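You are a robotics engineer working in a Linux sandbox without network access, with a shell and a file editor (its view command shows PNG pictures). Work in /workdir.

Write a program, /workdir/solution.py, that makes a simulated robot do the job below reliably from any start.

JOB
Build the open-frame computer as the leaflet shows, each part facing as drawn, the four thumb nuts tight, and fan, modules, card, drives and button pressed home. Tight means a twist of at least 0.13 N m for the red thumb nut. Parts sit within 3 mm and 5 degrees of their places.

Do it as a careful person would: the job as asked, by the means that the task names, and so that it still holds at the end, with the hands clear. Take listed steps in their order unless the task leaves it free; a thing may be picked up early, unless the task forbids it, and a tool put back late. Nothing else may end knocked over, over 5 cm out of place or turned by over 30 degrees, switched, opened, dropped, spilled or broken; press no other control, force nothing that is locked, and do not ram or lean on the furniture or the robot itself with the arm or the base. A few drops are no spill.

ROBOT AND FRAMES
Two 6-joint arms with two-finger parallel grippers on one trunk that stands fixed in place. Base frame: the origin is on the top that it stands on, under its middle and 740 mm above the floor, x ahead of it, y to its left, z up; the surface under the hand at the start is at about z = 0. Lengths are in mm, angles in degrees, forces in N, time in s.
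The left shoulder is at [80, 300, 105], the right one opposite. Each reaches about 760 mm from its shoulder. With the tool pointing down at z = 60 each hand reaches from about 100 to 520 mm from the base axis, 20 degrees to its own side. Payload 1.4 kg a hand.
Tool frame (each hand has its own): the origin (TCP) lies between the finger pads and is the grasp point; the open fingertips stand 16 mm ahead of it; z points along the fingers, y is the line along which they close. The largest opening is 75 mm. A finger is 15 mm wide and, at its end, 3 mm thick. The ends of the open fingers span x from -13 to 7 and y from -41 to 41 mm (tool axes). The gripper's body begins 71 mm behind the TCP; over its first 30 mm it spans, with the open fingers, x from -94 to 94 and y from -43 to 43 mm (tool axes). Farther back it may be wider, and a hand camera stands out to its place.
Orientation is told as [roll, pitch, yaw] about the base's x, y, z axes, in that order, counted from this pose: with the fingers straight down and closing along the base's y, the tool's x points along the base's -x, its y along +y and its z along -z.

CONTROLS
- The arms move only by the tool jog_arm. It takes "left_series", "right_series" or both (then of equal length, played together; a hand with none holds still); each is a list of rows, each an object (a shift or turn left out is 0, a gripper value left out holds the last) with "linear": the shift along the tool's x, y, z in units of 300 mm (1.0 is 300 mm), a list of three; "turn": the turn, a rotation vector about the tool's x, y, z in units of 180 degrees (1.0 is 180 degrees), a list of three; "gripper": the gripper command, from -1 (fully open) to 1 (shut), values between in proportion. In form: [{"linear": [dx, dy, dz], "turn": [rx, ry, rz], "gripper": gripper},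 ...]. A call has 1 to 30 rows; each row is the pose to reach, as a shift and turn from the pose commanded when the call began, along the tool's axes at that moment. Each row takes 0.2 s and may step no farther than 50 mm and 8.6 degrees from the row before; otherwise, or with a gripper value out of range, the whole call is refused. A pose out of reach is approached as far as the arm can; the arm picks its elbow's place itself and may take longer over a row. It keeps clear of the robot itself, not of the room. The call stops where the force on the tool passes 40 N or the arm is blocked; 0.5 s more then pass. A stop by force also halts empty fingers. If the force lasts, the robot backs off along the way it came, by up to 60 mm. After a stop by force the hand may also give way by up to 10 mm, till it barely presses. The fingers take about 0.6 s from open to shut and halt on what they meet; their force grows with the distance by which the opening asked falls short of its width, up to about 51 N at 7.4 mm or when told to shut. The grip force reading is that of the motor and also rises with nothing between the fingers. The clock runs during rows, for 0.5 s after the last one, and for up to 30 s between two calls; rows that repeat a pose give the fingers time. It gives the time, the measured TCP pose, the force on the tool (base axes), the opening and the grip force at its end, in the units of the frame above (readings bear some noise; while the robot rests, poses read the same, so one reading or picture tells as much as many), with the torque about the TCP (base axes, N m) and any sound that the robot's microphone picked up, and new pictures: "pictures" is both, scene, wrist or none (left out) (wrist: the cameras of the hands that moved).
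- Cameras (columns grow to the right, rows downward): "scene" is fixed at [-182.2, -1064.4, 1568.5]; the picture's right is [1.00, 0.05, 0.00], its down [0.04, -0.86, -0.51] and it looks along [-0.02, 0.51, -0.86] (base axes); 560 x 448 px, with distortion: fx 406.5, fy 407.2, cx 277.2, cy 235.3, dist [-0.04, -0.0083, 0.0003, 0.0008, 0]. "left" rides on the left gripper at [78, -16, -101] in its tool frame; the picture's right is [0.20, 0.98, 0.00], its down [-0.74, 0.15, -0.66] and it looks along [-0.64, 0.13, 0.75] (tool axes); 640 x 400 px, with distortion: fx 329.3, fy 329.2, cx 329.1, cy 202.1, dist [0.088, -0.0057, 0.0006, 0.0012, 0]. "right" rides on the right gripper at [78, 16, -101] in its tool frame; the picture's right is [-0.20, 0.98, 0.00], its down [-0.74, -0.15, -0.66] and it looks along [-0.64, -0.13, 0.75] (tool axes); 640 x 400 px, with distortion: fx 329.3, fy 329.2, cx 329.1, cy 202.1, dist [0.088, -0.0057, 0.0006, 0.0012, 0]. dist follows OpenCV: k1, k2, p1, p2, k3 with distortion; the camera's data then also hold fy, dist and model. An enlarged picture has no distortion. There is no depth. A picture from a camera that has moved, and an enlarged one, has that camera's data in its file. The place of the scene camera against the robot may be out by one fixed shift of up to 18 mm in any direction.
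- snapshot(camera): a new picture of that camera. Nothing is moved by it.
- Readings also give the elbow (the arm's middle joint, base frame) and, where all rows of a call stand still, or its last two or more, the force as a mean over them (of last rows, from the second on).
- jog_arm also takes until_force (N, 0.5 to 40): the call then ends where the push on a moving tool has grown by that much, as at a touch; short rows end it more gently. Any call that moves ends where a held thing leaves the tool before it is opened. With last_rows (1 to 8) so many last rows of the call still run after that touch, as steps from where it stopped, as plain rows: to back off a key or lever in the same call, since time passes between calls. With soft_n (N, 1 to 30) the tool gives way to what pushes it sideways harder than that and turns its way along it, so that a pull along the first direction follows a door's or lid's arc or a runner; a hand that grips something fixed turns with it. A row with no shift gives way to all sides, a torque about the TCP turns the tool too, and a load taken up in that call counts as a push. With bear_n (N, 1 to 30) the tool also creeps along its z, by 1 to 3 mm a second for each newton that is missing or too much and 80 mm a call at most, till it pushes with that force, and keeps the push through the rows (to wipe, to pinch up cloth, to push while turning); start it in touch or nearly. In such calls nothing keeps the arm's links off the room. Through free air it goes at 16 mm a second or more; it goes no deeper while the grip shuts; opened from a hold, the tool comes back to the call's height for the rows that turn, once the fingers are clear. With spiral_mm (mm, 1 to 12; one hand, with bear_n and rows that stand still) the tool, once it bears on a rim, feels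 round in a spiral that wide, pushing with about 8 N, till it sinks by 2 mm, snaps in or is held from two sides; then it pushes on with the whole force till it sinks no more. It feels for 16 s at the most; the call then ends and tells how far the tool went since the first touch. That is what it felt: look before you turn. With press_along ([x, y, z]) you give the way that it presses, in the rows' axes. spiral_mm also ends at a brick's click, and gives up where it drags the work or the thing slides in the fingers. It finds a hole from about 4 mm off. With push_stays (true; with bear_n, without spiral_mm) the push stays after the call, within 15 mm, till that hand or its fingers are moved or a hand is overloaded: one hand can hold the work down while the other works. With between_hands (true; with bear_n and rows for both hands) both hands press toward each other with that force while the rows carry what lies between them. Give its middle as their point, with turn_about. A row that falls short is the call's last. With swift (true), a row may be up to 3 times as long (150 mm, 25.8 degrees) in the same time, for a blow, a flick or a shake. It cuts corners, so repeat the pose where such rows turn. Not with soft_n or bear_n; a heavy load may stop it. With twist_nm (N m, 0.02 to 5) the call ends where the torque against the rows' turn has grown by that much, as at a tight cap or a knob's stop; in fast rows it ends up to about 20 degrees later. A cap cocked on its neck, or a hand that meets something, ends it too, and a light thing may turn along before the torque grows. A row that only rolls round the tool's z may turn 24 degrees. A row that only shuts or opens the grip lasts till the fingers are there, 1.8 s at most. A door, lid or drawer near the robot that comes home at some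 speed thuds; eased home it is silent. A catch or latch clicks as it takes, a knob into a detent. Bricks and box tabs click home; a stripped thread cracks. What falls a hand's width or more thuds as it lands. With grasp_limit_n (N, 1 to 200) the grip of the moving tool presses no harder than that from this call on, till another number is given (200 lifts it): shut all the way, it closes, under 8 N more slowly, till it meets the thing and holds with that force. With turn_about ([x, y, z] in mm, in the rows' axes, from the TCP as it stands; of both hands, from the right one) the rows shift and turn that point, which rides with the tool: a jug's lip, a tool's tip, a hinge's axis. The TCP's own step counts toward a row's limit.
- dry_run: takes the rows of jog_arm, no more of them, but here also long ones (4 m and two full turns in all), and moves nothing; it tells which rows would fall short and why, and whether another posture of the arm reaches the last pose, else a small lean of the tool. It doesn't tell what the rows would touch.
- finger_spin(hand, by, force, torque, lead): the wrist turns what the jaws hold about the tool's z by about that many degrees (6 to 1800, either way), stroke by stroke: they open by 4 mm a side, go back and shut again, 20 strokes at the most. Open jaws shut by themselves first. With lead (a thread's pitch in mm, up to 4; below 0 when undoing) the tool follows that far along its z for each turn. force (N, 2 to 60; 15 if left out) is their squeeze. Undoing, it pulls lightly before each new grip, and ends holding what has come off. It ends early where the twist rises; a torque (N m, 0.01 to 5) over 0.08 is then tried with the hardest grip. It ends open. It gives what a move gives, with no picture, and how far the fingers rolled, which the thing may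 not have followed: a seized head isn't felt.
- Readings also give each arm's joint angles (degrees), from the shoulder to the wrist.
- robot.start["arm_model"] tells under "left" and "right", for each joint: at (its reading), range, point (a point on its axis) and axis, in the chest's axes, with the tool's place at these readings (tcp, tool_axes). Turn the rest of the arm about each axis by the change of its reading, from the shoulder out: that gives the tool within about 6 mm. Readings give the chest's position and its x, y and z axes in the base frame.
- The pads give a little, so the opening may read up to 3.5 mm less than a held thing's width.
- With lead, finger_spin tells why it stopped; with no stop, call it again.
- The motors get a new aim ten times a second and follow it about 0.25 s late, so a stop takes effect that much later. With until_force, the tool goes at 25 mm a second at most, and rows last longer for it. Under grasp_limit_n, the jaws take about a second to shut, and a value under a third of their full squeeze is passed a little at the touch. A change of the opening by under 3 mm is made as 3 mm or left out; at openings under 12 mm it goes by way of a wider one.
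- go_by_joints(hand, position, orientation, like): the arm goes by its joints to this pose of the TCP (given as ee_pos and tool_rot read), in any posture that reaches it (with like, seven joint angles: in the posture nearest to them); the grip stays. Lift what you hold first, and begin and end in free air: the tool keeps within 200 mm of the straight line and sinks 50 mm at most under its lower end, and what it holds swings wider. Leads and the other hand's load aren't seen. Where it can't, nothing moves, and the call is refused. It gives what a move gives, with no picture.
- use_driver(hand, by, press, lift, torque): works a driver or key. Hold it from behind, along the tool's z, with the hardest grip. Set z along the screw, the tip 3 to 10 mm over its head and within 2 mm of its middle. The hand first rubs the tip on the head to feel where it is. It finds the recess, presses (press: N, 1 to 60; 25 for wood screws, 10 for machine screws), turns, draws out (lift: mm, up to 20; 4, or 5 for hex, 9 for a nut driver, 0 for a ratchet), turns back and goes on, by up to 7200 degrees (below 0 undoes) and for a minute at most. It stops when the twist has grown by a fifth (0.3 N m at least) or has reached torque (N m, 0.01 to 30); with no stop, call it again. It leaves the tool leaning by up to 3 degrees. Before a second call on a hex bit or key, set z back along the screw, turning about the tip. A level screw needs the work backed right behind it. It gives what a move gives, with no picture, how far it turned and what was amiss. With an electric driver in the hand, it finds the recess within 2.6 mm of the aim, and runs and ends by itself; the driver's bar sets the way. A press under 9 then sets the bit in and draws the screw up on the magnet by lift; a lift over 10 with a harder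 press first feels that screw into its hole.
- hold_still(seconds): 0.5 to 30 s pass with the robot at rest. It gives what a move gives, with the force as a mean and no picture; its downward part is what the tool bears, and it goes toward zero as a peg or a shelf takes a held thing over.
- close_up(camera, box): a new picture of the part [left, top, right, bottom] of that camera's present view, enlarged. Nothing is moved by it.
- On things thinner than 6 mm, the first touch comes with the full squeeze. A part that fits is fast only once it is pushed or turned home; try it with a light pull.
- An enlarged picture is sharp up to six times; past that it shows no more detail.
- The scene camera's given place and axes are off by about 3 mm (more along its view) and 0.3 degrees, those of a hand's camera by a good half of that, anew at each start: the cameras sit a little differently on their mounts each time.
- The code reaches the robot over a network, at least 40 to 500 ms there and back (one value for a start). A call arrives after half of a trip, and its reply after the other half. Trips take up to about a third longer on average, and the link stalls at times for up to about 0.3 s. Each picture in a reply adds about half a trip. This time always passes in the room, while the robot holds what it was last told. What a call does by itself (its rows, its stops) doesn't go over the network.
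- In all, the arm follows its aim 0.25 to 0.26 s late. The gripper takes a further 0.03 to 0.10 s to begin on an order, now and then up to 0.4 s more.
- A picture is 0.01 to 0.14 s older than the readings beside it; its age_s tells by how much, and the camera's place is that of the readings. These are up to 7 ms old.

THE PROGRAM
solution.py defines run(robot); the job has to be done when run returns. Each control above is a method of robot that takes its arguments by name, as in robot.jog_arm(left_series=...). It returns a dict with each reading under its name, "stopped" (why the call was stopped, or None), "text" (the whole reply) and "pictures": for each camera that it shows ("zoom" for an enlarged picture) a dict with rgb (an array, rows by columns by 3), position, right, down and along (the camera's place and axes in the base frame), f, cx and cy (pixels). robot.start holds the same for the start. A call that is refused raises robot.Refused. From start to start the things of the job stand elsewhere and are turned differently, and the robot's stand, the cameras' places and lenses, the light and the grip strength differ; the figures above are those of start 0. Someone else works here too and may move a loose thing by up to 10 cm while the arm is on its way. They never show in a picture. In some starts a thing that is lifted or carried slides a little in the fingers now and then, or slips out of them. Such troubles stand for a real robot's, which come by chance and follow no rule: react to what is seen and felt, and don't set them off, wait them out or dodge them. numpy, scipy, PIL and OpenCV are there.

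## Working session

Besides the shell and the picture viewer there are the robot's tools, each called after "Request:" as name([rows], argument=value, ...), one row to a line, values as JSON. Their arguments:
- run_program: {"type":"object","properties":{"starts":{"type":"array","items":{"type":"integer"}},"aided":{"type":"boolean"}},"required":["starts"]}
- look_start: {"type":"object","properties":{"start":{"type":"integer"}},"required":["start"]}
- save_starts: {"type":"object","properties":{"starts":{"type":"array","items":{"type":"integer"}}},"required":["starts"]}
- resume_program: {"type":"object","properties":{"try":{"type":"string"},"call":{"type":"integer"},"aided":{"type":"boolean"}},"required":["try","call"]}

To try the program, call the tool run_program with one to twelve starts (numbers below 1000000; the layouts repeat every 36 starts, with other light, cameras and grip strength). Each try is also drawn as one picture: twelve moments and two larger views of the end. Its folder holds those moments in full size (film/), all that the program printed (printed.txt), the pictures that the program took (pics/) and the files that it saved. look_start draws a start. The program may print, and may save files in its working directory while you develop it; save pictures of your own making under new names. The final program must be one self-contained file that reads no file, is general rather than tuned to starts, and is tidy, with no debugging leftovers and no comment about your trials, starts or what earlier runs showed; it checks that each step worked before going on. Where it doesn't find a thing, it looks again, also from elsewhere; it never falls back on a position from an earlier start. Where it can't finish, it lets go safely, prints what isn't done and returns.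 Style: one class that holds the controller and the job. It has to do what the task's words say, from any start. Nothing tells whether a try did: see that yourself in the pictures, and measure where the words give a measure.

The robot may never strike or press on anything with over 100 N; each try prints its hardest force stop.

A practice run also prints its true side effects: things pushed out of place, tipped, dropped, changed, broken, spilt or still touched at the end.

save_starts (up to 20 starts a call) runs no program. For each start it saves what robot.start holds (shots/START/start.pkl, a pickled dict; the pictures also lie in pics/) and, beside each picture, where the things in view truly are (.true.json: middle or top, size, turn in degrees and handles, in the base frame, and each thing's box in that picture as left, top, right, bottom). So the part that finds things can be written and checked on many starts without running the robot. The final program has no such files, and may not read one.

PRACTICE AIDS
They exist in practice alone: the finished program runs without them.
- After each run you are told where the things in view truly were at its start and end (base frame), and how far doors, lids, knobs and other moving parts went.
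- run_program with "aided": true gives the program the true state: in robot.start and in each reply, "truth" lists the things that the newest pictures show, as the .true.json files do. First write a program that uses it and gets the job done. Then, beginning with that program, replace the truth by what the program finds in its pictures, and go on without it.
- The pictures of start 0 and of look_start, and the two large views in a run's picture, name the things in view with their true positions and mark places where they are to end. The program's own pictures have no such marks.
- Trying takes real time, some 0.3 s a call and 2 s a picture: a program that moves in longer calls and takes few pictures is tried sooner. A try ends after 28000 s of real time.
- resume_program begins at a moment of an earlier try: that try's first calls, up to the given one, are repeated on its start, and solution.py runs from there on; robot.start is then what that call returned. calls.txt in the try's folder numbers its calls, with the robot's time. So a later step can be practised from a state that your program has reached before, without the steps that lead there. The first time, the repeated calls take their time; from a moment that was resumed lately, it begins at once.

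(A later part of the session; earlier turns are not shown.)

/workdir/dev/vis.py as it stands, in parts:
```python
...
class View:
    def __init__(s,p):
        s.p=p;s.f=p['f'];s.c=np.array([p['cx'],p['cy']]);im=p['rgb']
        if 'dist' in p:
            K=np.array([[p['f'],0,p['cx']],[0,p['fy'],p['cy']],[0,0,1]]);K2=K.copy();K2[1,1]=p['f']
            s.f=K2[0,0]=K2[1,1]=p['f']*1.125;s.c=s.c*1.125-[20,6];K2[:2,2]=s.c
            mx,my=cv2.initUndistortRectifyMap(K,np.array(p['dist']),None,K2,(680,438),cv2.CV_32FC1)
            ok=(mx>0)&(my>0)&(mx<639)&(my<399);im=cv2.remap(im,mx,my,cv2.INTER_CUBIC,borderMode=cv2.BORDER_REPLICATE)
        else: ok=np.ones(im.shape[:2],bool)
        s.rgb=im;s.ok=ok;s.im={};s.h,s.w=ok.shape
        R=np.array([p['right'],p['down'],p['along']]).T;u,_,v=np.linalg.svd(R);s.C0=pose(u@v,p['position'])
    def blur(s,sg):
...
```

View /workdir/runs/009_start21/film.png

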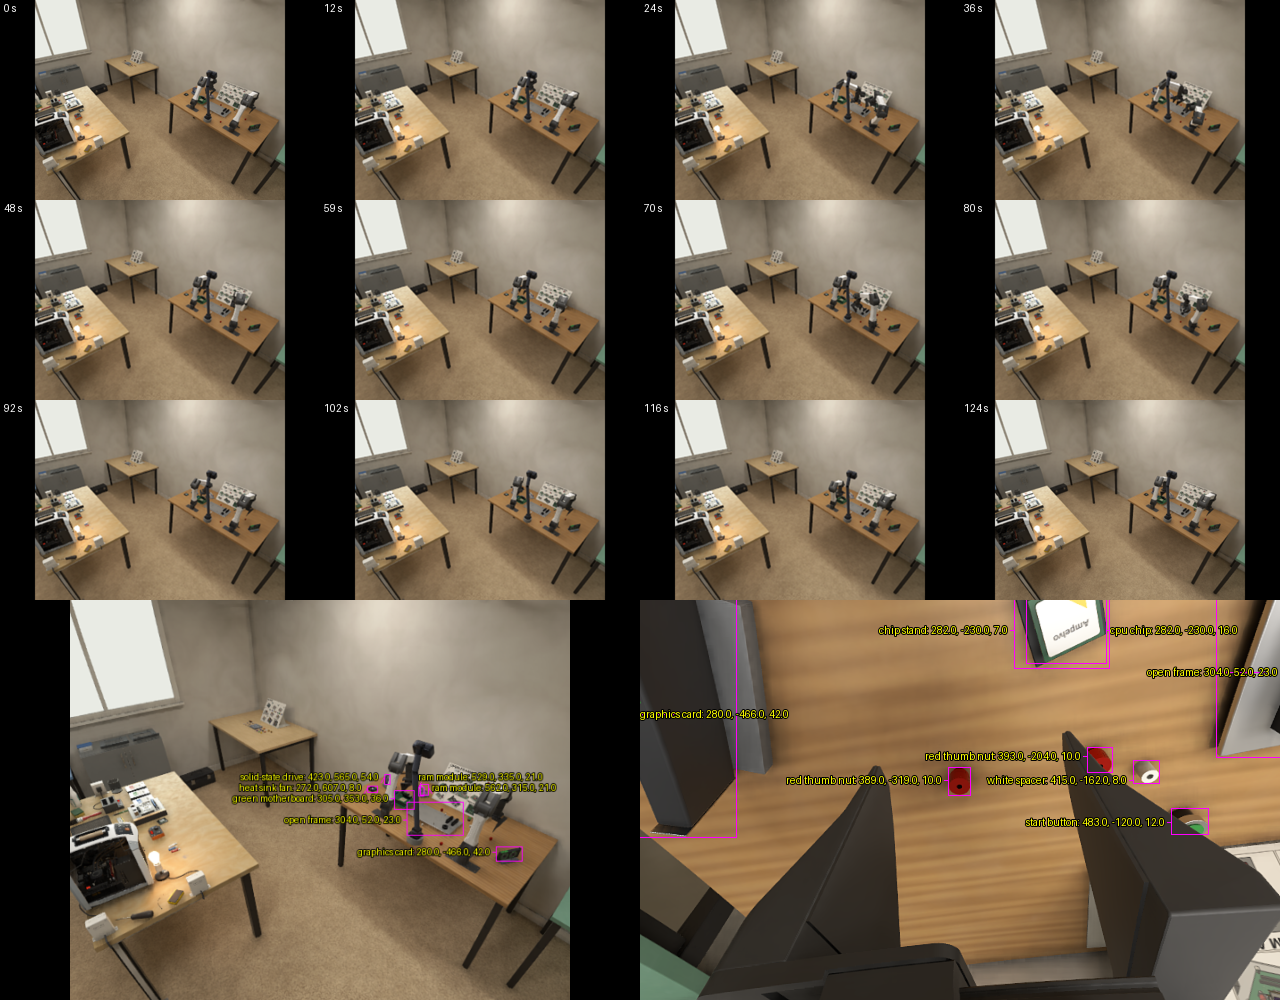

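```bash
mkdir -p /workdir/src; cd /workdir/src; cat > a_geom.py <<'E'
"""Builds the open-frame computer.

Every part has a small solid model. The hand cameras fit these models to their pictures, and a Kalman
filter turns the fits into the places of the parts and the errors of the arms' readings. Moves are planned
in joint space against the same models. Lengths are in mm, joint angles in degrees.
"""
import itertools
from types import SimpleNamespace as Record

import cv2
import numpy as np
from scipy.spatial.transform import Rotation

# ---------------------------------------------------------------- rigid motions

DEG = np.pi / 180
EYE = np.eye(4)


def pose(R=np.eye(3), p=(0, 0, 0)):
    T = np.eye(4)
    T[:3, :3], T[:3, 3] = R, p
    return T


def spin(vector):
    return cv2.Rodrigues(np.array(vector, float))[0]


def at(x=0., y=0., z=0., yaw=0., pitch=0., roll=0.):
    return pose(spin([0, 0, yaw * DEG]) @ spin([0, pitch * DEG, 0]) @ spin([roll * DEG, 0, 0]), (x, y, z))


def inv(T):
    return np.linalg.inv(T)


def apply(T, points):
    return np.asarray(points, float) @ T[:3, :3].T + T[:3, 3]


def nudge(T, step):
    """T moved by a shift and a rotation vector along its own axes."""
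    return T @ pose(spin(step[3:]), step[:3])


def between(A, B):
    """The step with which nudge takes A to B."""
    D = inv(A) @ B
    return np.r_[D[:3, 3], Rotation.from_matrix(D[:3, :3]).as_rotvec()]


def adjoint(T):
    """Carries a small step given in the frame T over to the frame that T is given in."""
    A = np.kron(np.eye(2), T[:3, :3])
    A[:3, 3:] = np.cross(T[:3, 3], T[:3, :3].T).T
    return A


def spread(shift, turn):
    """A covariance of steps from deviations in mm and degrees."""
    return np.diag(np.r_[np.ones(3) * shift, np.ones(3) * turn * DEG] ** 2)


def norm(v):
    return np.linalg.norm(v, axis=-1)


# ---------------------------------------------------------------- the arm

DOWN = at(pitch=180)
LINKS = [((0, 0, 0), 2), ((20, 0, 0), 1), ((0, 0, 264), 1), ((245, 0, 60), 1), ((74, 0, 0), 2), ((0, 0, 0), 0)]
FLANGE = at(166.3, 0, -44, pitch=90)
LOW = np.array([-140, -80, -64, -88, -88, -118.])
HIGH = np.array([140, 118, 85, 88, 88, 118.])
FRICTION = np.array([[-.45, -1.5, -1.2, -.6, -.9, -.65], [.4, 1., .8, .6, .9, .65]])
STIFFNESS = np.array([80, 80, 80, 10, 10, 10]) * 1000 * DEG
FINGER = [(-71, -94, 7, 2, 28), (-52, -67.5, 5.1, 3.8, 25.1), (-10.4, -28.5, 5.35, .67, 7.6), (15, -6.3, 5.7, 0, 2.93),
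          (16, -3, 4, 0, 2)]
OPEN = 75.


def chain(base, q):
    """The frames of the six links and of the tool, for any number of postures."""
    q = np.asarray(q, float) * DEG
    T, frames = base, []
    for joint, (offset, axis) in enumerate(LINKS):
        link = np.tile(pose(p=offset), q.shape[:-1] + (1, 1))
        a, b = (axis + 1) % 3, (axis + 2) % 3
        link[..., a, a] = link[..., b, b] = np.cos(q[..., joint])
        link[..., b, a] = np.sin(q[..., joint])
        link[..., a, b] = -link[..., b, a]
        T = T @ link
        frames.append(T)
    return np.stack(frames + [T @ FLANGE], -3)


def posture(base, tool):
    """The joint angles for tool poses; NaN where they are too far."""
    T = inv(base) @ tool @ inv(FLANGE)
    x, y, z = np.moveaxis(T[..., :3, 3], -1, 0)
    swing = np.arctan2(y, x)
    c, s = np.cos(swing)[..., None], np.sin(swing)[..., None]
    out, across = c * T[..., 0, :3] + s * T[..., 1, :3], c * T[..., 1, :3] - s * T[..., 0, :3]
    pitch = np.arctan2(-T[..., 2, 0], out[..., 0])
    pitch = np.where(pitch < -2, pitch + 2 * np.pi, pitch)
    r, h = np.hypot(x, y) - 20 - 74 * np.cos(pitch), z + 74 * np.sin(pitch)
    d, upper, fore = np.hypot(r, h), 264, np.hypot(245, 60)
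    with np.errstate(invalid='ignore'):
        shoulder = np.pi / 2 - np.arctan2(h, r) - np.arccos((upper ** 2 + d * d - fore ** 2) / (2 * upper * d))
        elbow = np.pi / 2 + np.arctan2(60, 245) - np.arccos((upper ** 2 + fore ** 2 - d * d) / (2 * upper * fore))
    return np.stack([swing, shoulder, elbow, pitch - shoulder - elbow, np.arcsin(np.clip(across[..., 0], -1, 1)),
                     np.arctan2(-across[..., 2], across[..., 1])], -1) / DEG


def jacobian(frames, T):
    """The step of the frame T, riding on the tool, for a degree of each joint."""
    axes = np.array([frames[j][:3, axis] for j, (_, axis) in enumerate(LINKS)]) * DEG
    return np.c_[np.cross(axes, T[:3, 3] - frames[:6, :3, 3]) @ T[:3, :3], axes @ T[:3, :3]].T


def hand_balls(width, side):
    """Balls (x, y, z, radius) that fill the fingers, the gripper and its camera."""
    balls = []
    for z in (14.5, 10, 4, -3, -11, -21, -34, -49, -64):
        back, front, thick = (np.interp(z, [f[0] for f in FINGER], [f[k] for f in FINGER]) for k in (1, 2, 4))
        r = thick / 2
        for x in np.linspace(back + r, front - r, 4):
            balls += [(x, sign * (width / 2 + r), z, r * (1 if z > -15 else 1.15)) for sign in (-1, 1)]
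    balls += [(x, y, -88, 23) for x in (-74, -44, -14) for y in (-36, 0, 36)]
    balls += [(-44, 0, -120, 40), (-44, 0, -160, 42), (30, -8 * side, -118, 14), (78, -16 * side, -103, 25)]
    return np.array(balls)


ARM_BALLS = ([(1, (0, 0, z), 46) for z in (70, 135, 200, 264)] + [(2, (x, 0, 60), 42) for x in (60, 120, 180, 245)]
             + [(3, (37, 0, 0), 40), (3, (74, 0, 55), 42)])

E
cat > b_shapes.py <<'E'
# ---------------------------------------------------------------- solid models

COLOURS = dict(wood=(165, 115, 65), pcb=(32, 105, 56), black=(42, 42, 42), hole=(14, 14, 14), blue=(40, 85, 155),
               cream=(215, 205, 180), yellow=(225, 185, 50), plate=(172, 172, 170), white=(215, 212, 200),
               red=(165, 25, 15), purple=(95, 50, 140), orange=(215, 115, 45), green=(65, 160, 70),
               grey=(108, 108, 108), steel=(150, 150, 150), teal=(22, 48, 54))
INK = .03


def prism(outline, z0, z1, colour, weight=1., T=EYE, top=None, circle=None):
    """A convex solid. Its weight tells how much its edges count in a fit."""
    outline = np.array(outline, float)
    return Record(foot=outline, top=outline if top is None else np.array(top, float), z=(z0, z1), colour=colour,
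                  weight=weight, T=T, circle=circle)


def oblong(x0, x1, y0, y1):
    return [(x0, y0), (x1, y0), (x1, y1), (x0, y1)]


def box(x, y, length, width, *rest):
    return prism(oblong(x - length / 2, x + length / 2, y - width / 2, y + width / 2), *rest)


def disc(x, y, r, *rest):
    a = np.arange(16) * np.pi / 8
    return prism(np.c_[x + 1.01 * r * np.cos(a), y + 1.01 * r * np.sin(a)], *rest, circle=(x, y, r))


def ticks(length, step):
    n = max(int(length / step + .4), 1)
    return (np.arange(n)[:, None] + .5) / n


def solid_edges(s, step):
    """Rows of point, tangent and radius; a radius marks the outline of a cylinder, which depends on the view."""
    (z0, z1), runs = s.z, []
    levels = [(s.top, z1)] if z1 - z0 < .3 else [(s.foot, z0), (s.top, z1)]

    def line(a, b, radius=0.):
        u = ticks(norm(b - a), step)
        runs.append(np.c_[a + u * (b - a), 0 * u + (b - a) / norm(b - a), 0 * u + radius])

    if s.circle:
        x, y, r = s.circle
        a = ticks(max(6.3 * r, 16 * step), step) * 2 * np.pi
        runs += [np.c_[x + r * np.cos(a), y + r * np.sin(a), z + 0 * a, -np.sin(a), np.cos(a), 0 * a, 0 * a]
                 for _, z in levels]
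        for sign in (-1, 1)[:2 * len(levels) - 2]:
            line(np.r_[x, y, z0], np.r_[x, y, z1], sign * r)
    else:
        for i in range(len(s.foot)):
            for ring, z in levels:
                line(np.r_[ring[i - 1], z], np.r_[ring[i], z])
            if len(levels) > 1:
                line(np.r_[s.foot[i], z0], np.r_[s.top[i], z1])
    rows = np.concatenate(runs)
    return np.c_[apply(s.T, rows[:, :3]), rows[:, 3:6] @ s.T[:3, :3].T, rows[:, 6]]


def shape(solids, step=.8):
    """Prepares solids for ray casting (planes), for fitting (edge points) and for planning (boxes)."""
    planes, edges, corners, boxes = [], [np.zeros((0, 9))], [], []
    for k, s in enumerate(solids):
        foot, top = np.insert(s.foot, 2, s.z[0], 1), np.insert(s.top, 2, s.z[1], 1)
        n = np.cross(np.roll(foot, -1, 0) - foot, top - foot)
        n = np.r_[n / norm(n)[:, None], [[0, 0, 1], [0, 0, -1]]]
        d = (n * np.r_[foot, top[:1], foot[:1]]).sum(1)
        n = n @ s.T[:3, :3].T
        planes.append(np.c_[n, d + n @ s.T[:3, 3], np.full(len(n), k)])
        own = np.r_[foot, top]
        corners.append(apply(s.T, own))
        if s.z[1] - s.z[0] > .3:
            boxes.append((s.T @ pose(p=(own.min(0) + own.max(0)) / 2), np.ptp(own, axis=0) / 2))
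        if s.weight:
            rows = solid_edges(s, step)
            edges.append(np.c_[rows, np.full(len(rows), k), np.full(len(rows), s.weight)])
    planes, corners = np.concatenate(planes).astype(np.float32), np.concatenate(corners)
    owner = planes[:, 4].astype(int)
    return Record(normals=planes[:, :3], offsets=planes[:, 3], owner=owner,
                  first=np.searchsorted(owner, np.arange(len(solids))), edges=np.concatenate(edges), corners=corners,
                  names=np.array([s.colour for s in solids]), colours=np.array([COLOURS[s.colour] for s in solids], float),
                  middle=(corners.min(0) + corners.max(0)) / 2, radius=norm(np.ptp(corners, axis=0)) / 2,
                  box_poses=np.array([b[0] for b in boxes]), box_halves=np.array([b[1] for b in boxes]))


def gripper_shape(width, weight=0.):
    solids = [box(-42, 0, 104, 110, -110, -68, 'black', 0)]
    for sign in (-1, 1):
        rings = [oblong(back, front, *sorted(sign * (width / 2 + np.array([gap, thick]))))
                 for _, back, front, gap, thick in FINGER]
        solids += [prism(rings[k], FINGER[k][0], FINGER[k + 1][0], 'black', weight * (k > 0), top=rings[k + 1])
                   for k in range(4)]
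    return shape(solids)


CORNERS = [(-1, -1), (1, 1), (-1, 1), (1, -1)]
HOLES = [(94.3 * a, 77.3 * b) for a, b in CORNERS]
POSTS = [(-33, 8.1), (77.2, 8.1)]
SOCKET = (22.1, 8.1)
SLOTS = [(16, -42), (16, -62)]
CARD_SLOT = (-69.1, 14.1)
BOARD_X = -52
BAYS = [(133.7, 40.3), (93.6, 40.3)]
RING = (113.7, -55)
PLATE_Z = 18.
STUD = 28.


def frame_solids():
    solids = [box(0, 0, 336, 195.4, -5.4, 0, 'plate'), disc(*RING, 19, 0, 16.2, 'black'),
              disc(*RING, 10.6, 16.2, 16.2 + INK, 'hole', .5)]
    for x, y in HOLES:
        solids += [disc(BOARD_X + x, y, 2, 0, STUD - 2, 'steel'), disc(BOARD_X + x, y, .8, STUD - 2, STUD, 'steel', 0)]
    for x, y in BAYS:
        solids += [box(x, y, 15.6, 78.6, 0, 24.1, 'black'), box(x, y, 10.5, 73.8, 24.1, 24.1 + INK, 'hole', .5)]
    return solids


def board_solids():
    sx, sy = SOCKET
    solids = [box(0, 0, 203, 170, -1.6, 0, 'pcb'), box(sx, sy, 45, 45, 0, 2.7, 'cream'),
              prism([(-9.1, -23), (1.3, -23), (-9.1, -12.6)], 0, INK, 'yellow'),
              box(22.1, 49.9, 64.2, 15.2, 0, 19.8, 'black', .3), box(*CARD_SLOT, 9.1, 91.6, 0, 10, 'blue')]
    for x, y in HOLES:
        solids += [disc(x, y, 5.1, 0, INK, 'white', 2), disc(x, y, 2.65, 0, 2 * INK, 'steel')]
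    for x, y in SLOTS:
        solids += [box(x, y, 140.6, 8.5, 0, 7.15, 'black'), box(x, y, 136.1, 4, 7.15, 7.15 + INK, 'hole', .3)]
    for a, b in CORNERS:
        solids += [box(sx + 21 * a, sy + 15.25 * b, 3.2, 7.1, 2.7, 5.4, 'cream', .5),
                   box(sx + 15.25 * a, sy + 21 * b, 7.1, 3.2, 2.7, 5.4, 'cream', .5)]
    for x, y in POSTS:
        solids += [disc(x, y, 4, 0, 11.6, 'steel', 0), disc(x, y, 2, 11.6, 24.5, 'steel', .5),
                   disc(x, y, .8, 24.5, 26.5, 'steel', 0)]
    for k in range(4):
        solids += [disc(-22.1 - 8 * k, 48.2, 3, 0, 7.5, 'steel', 0), disc(-22.1 - 8 * k, 48.2, 2.8, 7.5, 7.5 + INK, 'white', .5)]
    return solids + [box(x, 74.3, length, 22, 0, height, 'steel', .5)
                     for x, length, height in ((-36.1, 18, 23.7), (-12, 20, 29.7), (14, 20, 29.7), (40.1, 18, 17.7))]


def cut_square(half, cut):
    return [(cut - half, -half), (half, -half), (half, half), (-half, half), (-half, cut - half)]


def sink_solids():
    solids = [box(0, 0, 54.9, 56, 3, 28.4, 'steel'), box(0, 0, 128, 15.9, 3, 5.2, 'black', 1.5),
              box(0, 0, 30, 30, 0, 3, 'steel', 0)]
    for a in (-1, 1):
        solids += [disc(55 * a, 0, 3, 5.2, 5.2 + INK, 'steel', 2), disc(23.5 * a, 23.5 * a, 2, 28.4, 35, 'steel', .5)]
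    return solids


def card_solids():
    solids = [box(0, -2, 16.3, 140, 12.6, 70.1, 'black'), box(.2, -42, 12.2, 47.9, 70.1, 70.1 + INK, 'green', 2),
              box(0, 68.7, 18, 1.3, 12.6, 76, 'steel', .5), box(0, 2.9, 1.6, 84, 0, 12.6, 'yellow', 0)]
    face = at(8.15, yaw=90, roll=90)
    for y in (-37.6, 25.3):
        solids += [disc(y, 38.2, 25.4, 0, INK, 'green', 1, face), disc(y, 38.2, 22.6, 0, 2 * INK, 'black', 1, face)]
    return solids


SHAPES = dict(
    frame=shape(frame_solids(), 1.5),
    board=shape(board_solids(), 1.5),
    spacer=shape([disc(0, 0, 6.5, 0, 16, 'white'), disc(0, 0, 2.5, 16, 16 + INK, 'grey')]),
    nut=shape([disc(0, 0, 9, 6.4, 20, 'red'), disc(0, 0, 6.1, 0, 6.4, 'red'), disc(0, 0, 2.3, 20, 20 + INK, 'hole')]),
    button=shape([disc(0, 0, 10, 0, 13.2, 'black'), disc(0, 0, 13.5, 13.2, 21.4, 'steel'),
                  disc(0, 0, 9.55, 21.4, 23.4, 'green')]),
    chip=shape([prism(cut_square(19, 5.1), 0, 1.5, 'pcb'), prism(cut_square(16.1, 8), 1.5, 4.4, 'steel'),
                prism([(-11.2, -11.2), (-.9, -11.2), (-11.2, -.9)], 4.4, 4.4 + INK, 'yellow')]),
    sink=shape(sink_solids()),
    fan=shape([box(0, 0, 56, 56, 0, 15, 'black'), disc(0, 0, 26.3, 15, 15 + INK, 'teal', .5),
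               disc(0, 0, 8, 15, 15 + 2 * INK, 'white', 2)]
              + [disc(23.6 * a, 23.6 * b, 2.2, 15, 15 + INK, 'hole', 2) for a, b in CORNERS]),
    module=shape([box(0, 0, 133, 6.5, 7.5, 34, 'white'), box(46.4, 0, 30.4, 6.9, 27.6, 34.4, 'purple', 2),
                  box(0, 0, 133, 1.3, 0, 7.5, 'pcb', 0)]),
    card=shape(card_solids()),
    drive=shape([box(0, 0, 6.6, 70, 0, 100, 'blue'), box(0, 28, 7.2, 15, 94.2, 100.3, 'orange', 2),
                 box(0, 61.5, 57.2, 60.7, 0, INK, 'white', 1, at(3.3, yaw=90, roll=90))]),
    chip_stand=shape([box(0, 0, 48, 48, 0, 3, 'black'), box(0, 0, 26, 26, 3, 14, 'black', 0)]),
    module_stand=shape([box(0, 0, 152, 70, 0, 10.5, 'grey')]),
    card_stand=shape([box(0, 0, 60, 120, 0, 15, 'grey')]),
    drive_stand=shape([box(0, 0, 80, 90, 0, 22, 'grey')]),
    board_stand=shape([box(0, 0, 150, 120, 0, 20, 'grey', 0)]),
    leaflet=shape([box(0, -3, 420, 6, 0, 297, 'white', 1, at(0, -96, 0, roll=-27))], 3),
)

E
cat > c_vision.py <<'E'
# ---------------------------------------------------------------- fitting models to pictures

OPPONENT = np.array([[1 / 3, 1 / 3, 1 / 3], [1.1, -1.1, 0], [.55, .55, -1.1]])


def camera_pose(picture):
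    u, _, v = np.linalg.svd(np.array([picture['right'], picture['down'], picture['along']]).T)
    return pose(u @ v, picture['position'])


def make_view(picture):
    """The picture without lens distortion."""
    rgb, f, centre = picture['rgb'], picture['f'], np.array([picture['cx'], picture['cy']])
    valid = np.ones(rgb.shape[:2], bool)
    if 'dist' in picture:
        height, width = valid.shape
        old = np.array([[f, 0, centre[0]], [0, picture['fy'], centre[1]], [0, 0, 1]])
        f, centre = f * 1.125, centre * 1.125 - [20, 6]
        new = np.array([[f, 0, centre[0]], [0, f, centre[1]], [0, 0, 1]])
        x, y = cv2.initUndistortRectifyMap(old, np.array(picture['dist']), None, new, (width + 40, height + 38), cv2.CV_32FC1)
        valid = (x > 0) & (y > 0) & (x < width - 1) & (y < height - 1)
        rgb = cv2.remap(rgb, x, y, cv2.INTER_CUBIC, borderMode=cv2.BORDER_REPLICATE)
    valid[:3] = valid[-3:] = valid[:, :3] = valid[:, -3:] = False
    return Record(rgb=rgb, f=f, centre=centre, valid=valid, blurred={})


def project(view, X):
    return view.f * X[..., :2] / np.maximum(X[..., 2:], 1) + view.centre


def rays(view, pixels):
    d = np.c_[(pixels - view.centre) / view.f, np.ones(len(pixels))]
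    return d / norm(d)[:, None]


def lookup(image, pixels):
    """The image at these pixels, its border standing for all that lies beyond."""
    index = np.clip(np.rint(pixels), 0, [image.shape[1] - 1, image.shape[0] - 1]).astype(int)
    return image[index[..., 1], index[..., 0]]


def cast(scene, directions, up):
    """Sends rays from the origin into a list of (shape, pose): range, what is hit, its shade and whether it mirrors."""
    n = len(directions)
    ranges, hit, shiny = np.full(n, 1e5), np.full(n, -1), np.zeros(n, bool)
    shade = np.tile(np.array(COLOURS['wood'], float), (n, 1))
    for number, (model, T) in enumerate(scene):
        middle = apply(T, model.middle)
        along = directions @ middle
        k = np.flatnonzero((middle @ middle - along ** 2 < model.radius ** 2) & (along > -model.radius))
        if not len(k):
            continue
        slope = (directions[k] @ T[:3, :3]).astype(np.float32) @ model.normals.T
        slope[slope == 0] = 1e-9
        t = (model.offsets + model.normals @ (T[:3, 3] @ T[:3, :3]).astype(np.float32)) / slope
        entering = np.where(slope < 0, t, -1e6)
        near = np.maximum.reduceat(entering, model.first, 1)
        near[(near > np.minimum.reduceat(np.where(slope > 0, t, 1e6), model.first, 1)) | (near < 0)] = 1e6
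        closer = near.min(1) < ranges[k]
        k, near = k[closer], near[closer]
        solid = near.argmin(1)
        face = np.where(model.owner == solid[:, None], entering[closer], -1e7).argmax(1)
        light = .6 + .4 * np.clip(model.normals[face] @ (up @ T[:3, :3]), -.5, 1)
        ranges[k], hit[k], shiny[k] = near.min(1), number * 1000 + solid, model.names[solid] == 'steel'
        shade[k] = model.colours[solid] * light[:, None]
    return ranges, hit, shade, shiny


def visible_edges(view, model, M, others, most):
    """The edge points of the model at M (camera frame) that show, with the step in colour expected across each."""
    E = model.edges
    X, t = apply(M, E[:, :3]), E[:, 3:6] @ M[:3, :3].T
    k = E[:, 6] != 0
    v = X[k] - t[k] * (X[k] * t[k]).sum(1)[:, None]
    d = norm(v)[:, None] + 1e-6
    sine = np.clip(E[k, 6:7] / d, -.9, .9)
    X[k] += E[k, 6:7] * (np.cross(t[k], v) * np.sqrt(1 - sine ** 2) - sine * v) / d
    u, tangent = project(view, X), t[:, :2] - X[:, :2] * t[:, 2:] / np.maximum(X[:, 2:], 1)
    k = np.flatnonzero((X[:, 2] > 15) & lookup(view.valid, u) & (norm(tangent) > .15))
    k = k[np.linspace(0, len(k) - 1, min(len(k), 3 * most)).astype(int)]
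    u, X, n = u[k], X[k], np.c_[-tangent[k, 1], tangent[k, 0]] / norm(tangent[k])[:, None]
    side = n * max(1., view.f / 600)
    ranges, hit, shade, shiny = (a.reshape((3, len(k)) + a.shape[1:])
                                 for a in cast([(model, M)] + others, rays(view, np.r_[u - side, u + side, u]), view.up))
    change = (np.log(shade[1] + 10) - np.log(shade[0] + 10)) @ OPPONENT.T
    g = np.flatnonzero((ranges[2] > norm(X) - .8) & (hit[:2] == E[k, 7]).any(0) & (norm(change) > .12))
    cell = np.floor(u[g] / 3.5) @ [3, 3000] + np.rint(np.abs(n[g, 0]) * 2)
    g = g[np.sort(np.unique(cell, return_index=True)[1])]
    g = g[np.linspace(0, len(g) - 1, min(len(g), most)).astype(int)]
    X, n = X[g], n[g]
    slope = view.f / X[:, 2:] * np.c_[n, -(n * X[:, :2]).sum(1) / X[:, 2]] @ M[:3, :3]
    return Record(u=u[g], n=n, change=change[g], shiny=shiny[:2].any(0)[g], crease=(hit[0] == hit[1])[g],
                  weight=E[k[g], 8], J=np.c_[slope, np.cross(apply(inv(M), X), slope)])


def edge_candidates(view, e, reach, blur, count):
    """For each edge point, where picture edges cross its normal and how well each looks like the one expected."""
    if blur not in view.blurred:
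        view.blurred[blur] = cv2.GaussianBlur(view.rgb.astype(np.float32), (0, 0), blur)
    step = max(.5, .6 * blur)
    offsets = np.arange(-np.ceil(reach / step) - 2, np.ceil(reach / step) + 3) * step
    P = e.u[:, None] + offsets[:, None] * e.n[:, None]
    along = np.c_[-e.n[:, 1], e.n[:, 0]][:, None] * max(1.5, 1.5 * blur)
    profile = sum(cv2.remap(view.blurred[blur], (P + a * along).astype(np.float32), None, cv2.INTER_LINEAR,
                            borderMode=cv2.BORDER_REPLICATE) for a in (-1, 0, 1)) / 3
    slope, offsets = norm(profile[:, 2:] - profile[:, :-2]), offsets[1:-1]
    h = int(np.ceil(1.6 * max(blur, .9) / step))
    logs = np.log(np.pad(profile, ((0, 0), (h, h), (0, 0)), 'edge') + 10) @ OPPONENT.T.astype(np.float32)
    change = (logs[:, 2 * h:] - logs[:, :-2 * h])[:, 1:-1]
    size, expected, tint = norm(change) + 1e-6, norm(e.change)[:, None], norm(e.change[:, 1:])[:, None] + 1e-6
    cosine = np.einsum('nki,ni->nk', change, e.change) / size / expected
    tinted = np.einsum('nki,ni->nk', change[..., 1:], e.change[:, 1:]) / tint ** 2
    like = np.clip((cosine - .1) / .7, 0, 1)
    like = np.where(tint > .3, np.maximum(like * np.clip(.3 + 4 * tinted, .15, 1), np.clip(tinted / .45, 0, .9)), like)
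    like = np.maximum(like, np.where(e.shiny[:, None], .6, .25 * e.crease[:, None] * (np.abs(cosine) > .7)))
    faint = np.where(e.shiny[:, None], .15, np.clip(.25 * expected, .1, .3))
    peak = np.zeros(slope.shape, bool)
    peak[:, 1:-1] = (slope[:, 1:-1] > np.maximum(slope[:, :-2], 1.5 * step)) & (slope[:, 1:-1] >= slope[:, 2:])
    quality = like * size ** 2 / (size ** 2 + faint ** 2) * peak * lookup(view.valid, P[:, 1:-1])
    j = np.argsort(-quality * (1 - .3 * np.abs(offsets) / reach), 1)[:, :count]
    i, inner = np.arange(len(j))[:, None], np.clip(j, 1, len(offsets) - 2)
    a, b, c = slope[i, inner - 1], slope[i, inner], slope[i, inner + 1]
    return offsets[j] + step * np.clip(.5 * (a - c) / np.minimum(a - 2 * b + c, -1e-6), -.5, .5), quality[i, j]


def fit(view, model, prior, cov, others, rng, start=None):
    """The likeliest pose of the model in the camera frame, its information matrix and the share of edges found."""
    M, stiffness, fine = prior if start is None else start, inv(cov), float(np.clip(view.f / 900, .7, 1.5))
    for attempt in range(6):
        e = visible_edges(view, model, M, others, 250 if attempt < 1 else 400)
        if len(e.u) < 8:
            return None
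        J, away, weight = e.J, between(prior, M), e.weight * min(1., 120 / e.weight.sum())
        doubt = np.sqrt(np.percentile(((J @ cov) * J).sum(1), 85))
        reach = np.clip(2.8 * doubt, 4 * fine, 60 * fine)
        offsets, quality = edge_candidates(view, e, reach, fine if reach < 14 * fine else 2 * fine, 4 if reach < 15 else 7)
        steps, scales = np.zeros((1, 6)), np.geomspace(1.8 * fine, .7 * fine, 6)
        if doubt > 1.2 * fine:
            scale = max(doubt / 5, 1.2 * fine)
            steps = np.r_[steps, 1.2 * rng.standard_normal((int(min(150 * doubt, 2500)), 6)) @ np.linalg.cholesky(cov).T]
            grid = np.linspace(-reach, reach, 61)[:, None]
            table = (quality[:, None] * np.exp(-.5 * ((grid - offsets[:, None]) / scale) ** 2)).max(2) * weight[:, None]
            table[:, [0, -1]] = 0
            cells = np.clip(np.rint((steps @ J.T + reach) * 30 / reach), 0, 60).astype(int)
            merit = table[np.arange(len(J)), cells].sum(1) - .25 * ((steps + away) @ stiffness * (steps + away)).sum(1)
            steps, scales = steps[np.argsort(-merit)[:10]], np.geomspace(1.3 * scale, max(fine, scale / 3), 8)
        for scale in scales:
            errors = offsets - (steps @ J.T)[..., None]
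            belief = quality * np.exp(-.5 * (errors / scale) ** 2)
            total = belief.sum(2)
            trust = weight * total / (total + .15) / scale ** 2
            info = (J.T * trust[:, None]) @ J
            pull = (trust * (belief * errors).sum(2) / (total + 1e-9)) @ J - (steps + away) @ stiffness
            steps = steps + np.linalg.solve(info + stiffness, pull[..., None])[..., 0]
        best = (belief.max(2) @ weight - .25 * ((steps + away) @ stiffness * (steps + away)).sum(1)).argmax()
        M, moved = nudge(M, steps[best]), J @ steps[best]
        if len(steps) == 1 and np.abs(moved).max() < 1.5 * fine:
            break
        cov = inv(stiffness + info[best] / (30 if len(steps) > 1 else 5))
    found = (quality * np.exp(-.5 * ((offsets - moved[:, None]) / (1.2 * fine)) ** 2)).max(1)
    step = between(prior, M)
    return Record(M=M, step=step, info=info[best], score=found @ weight / weight.sum(), count=e.weight.sum(),
                  surprise=step @ stiffness @ step)


E
```

```text
(no output)
```

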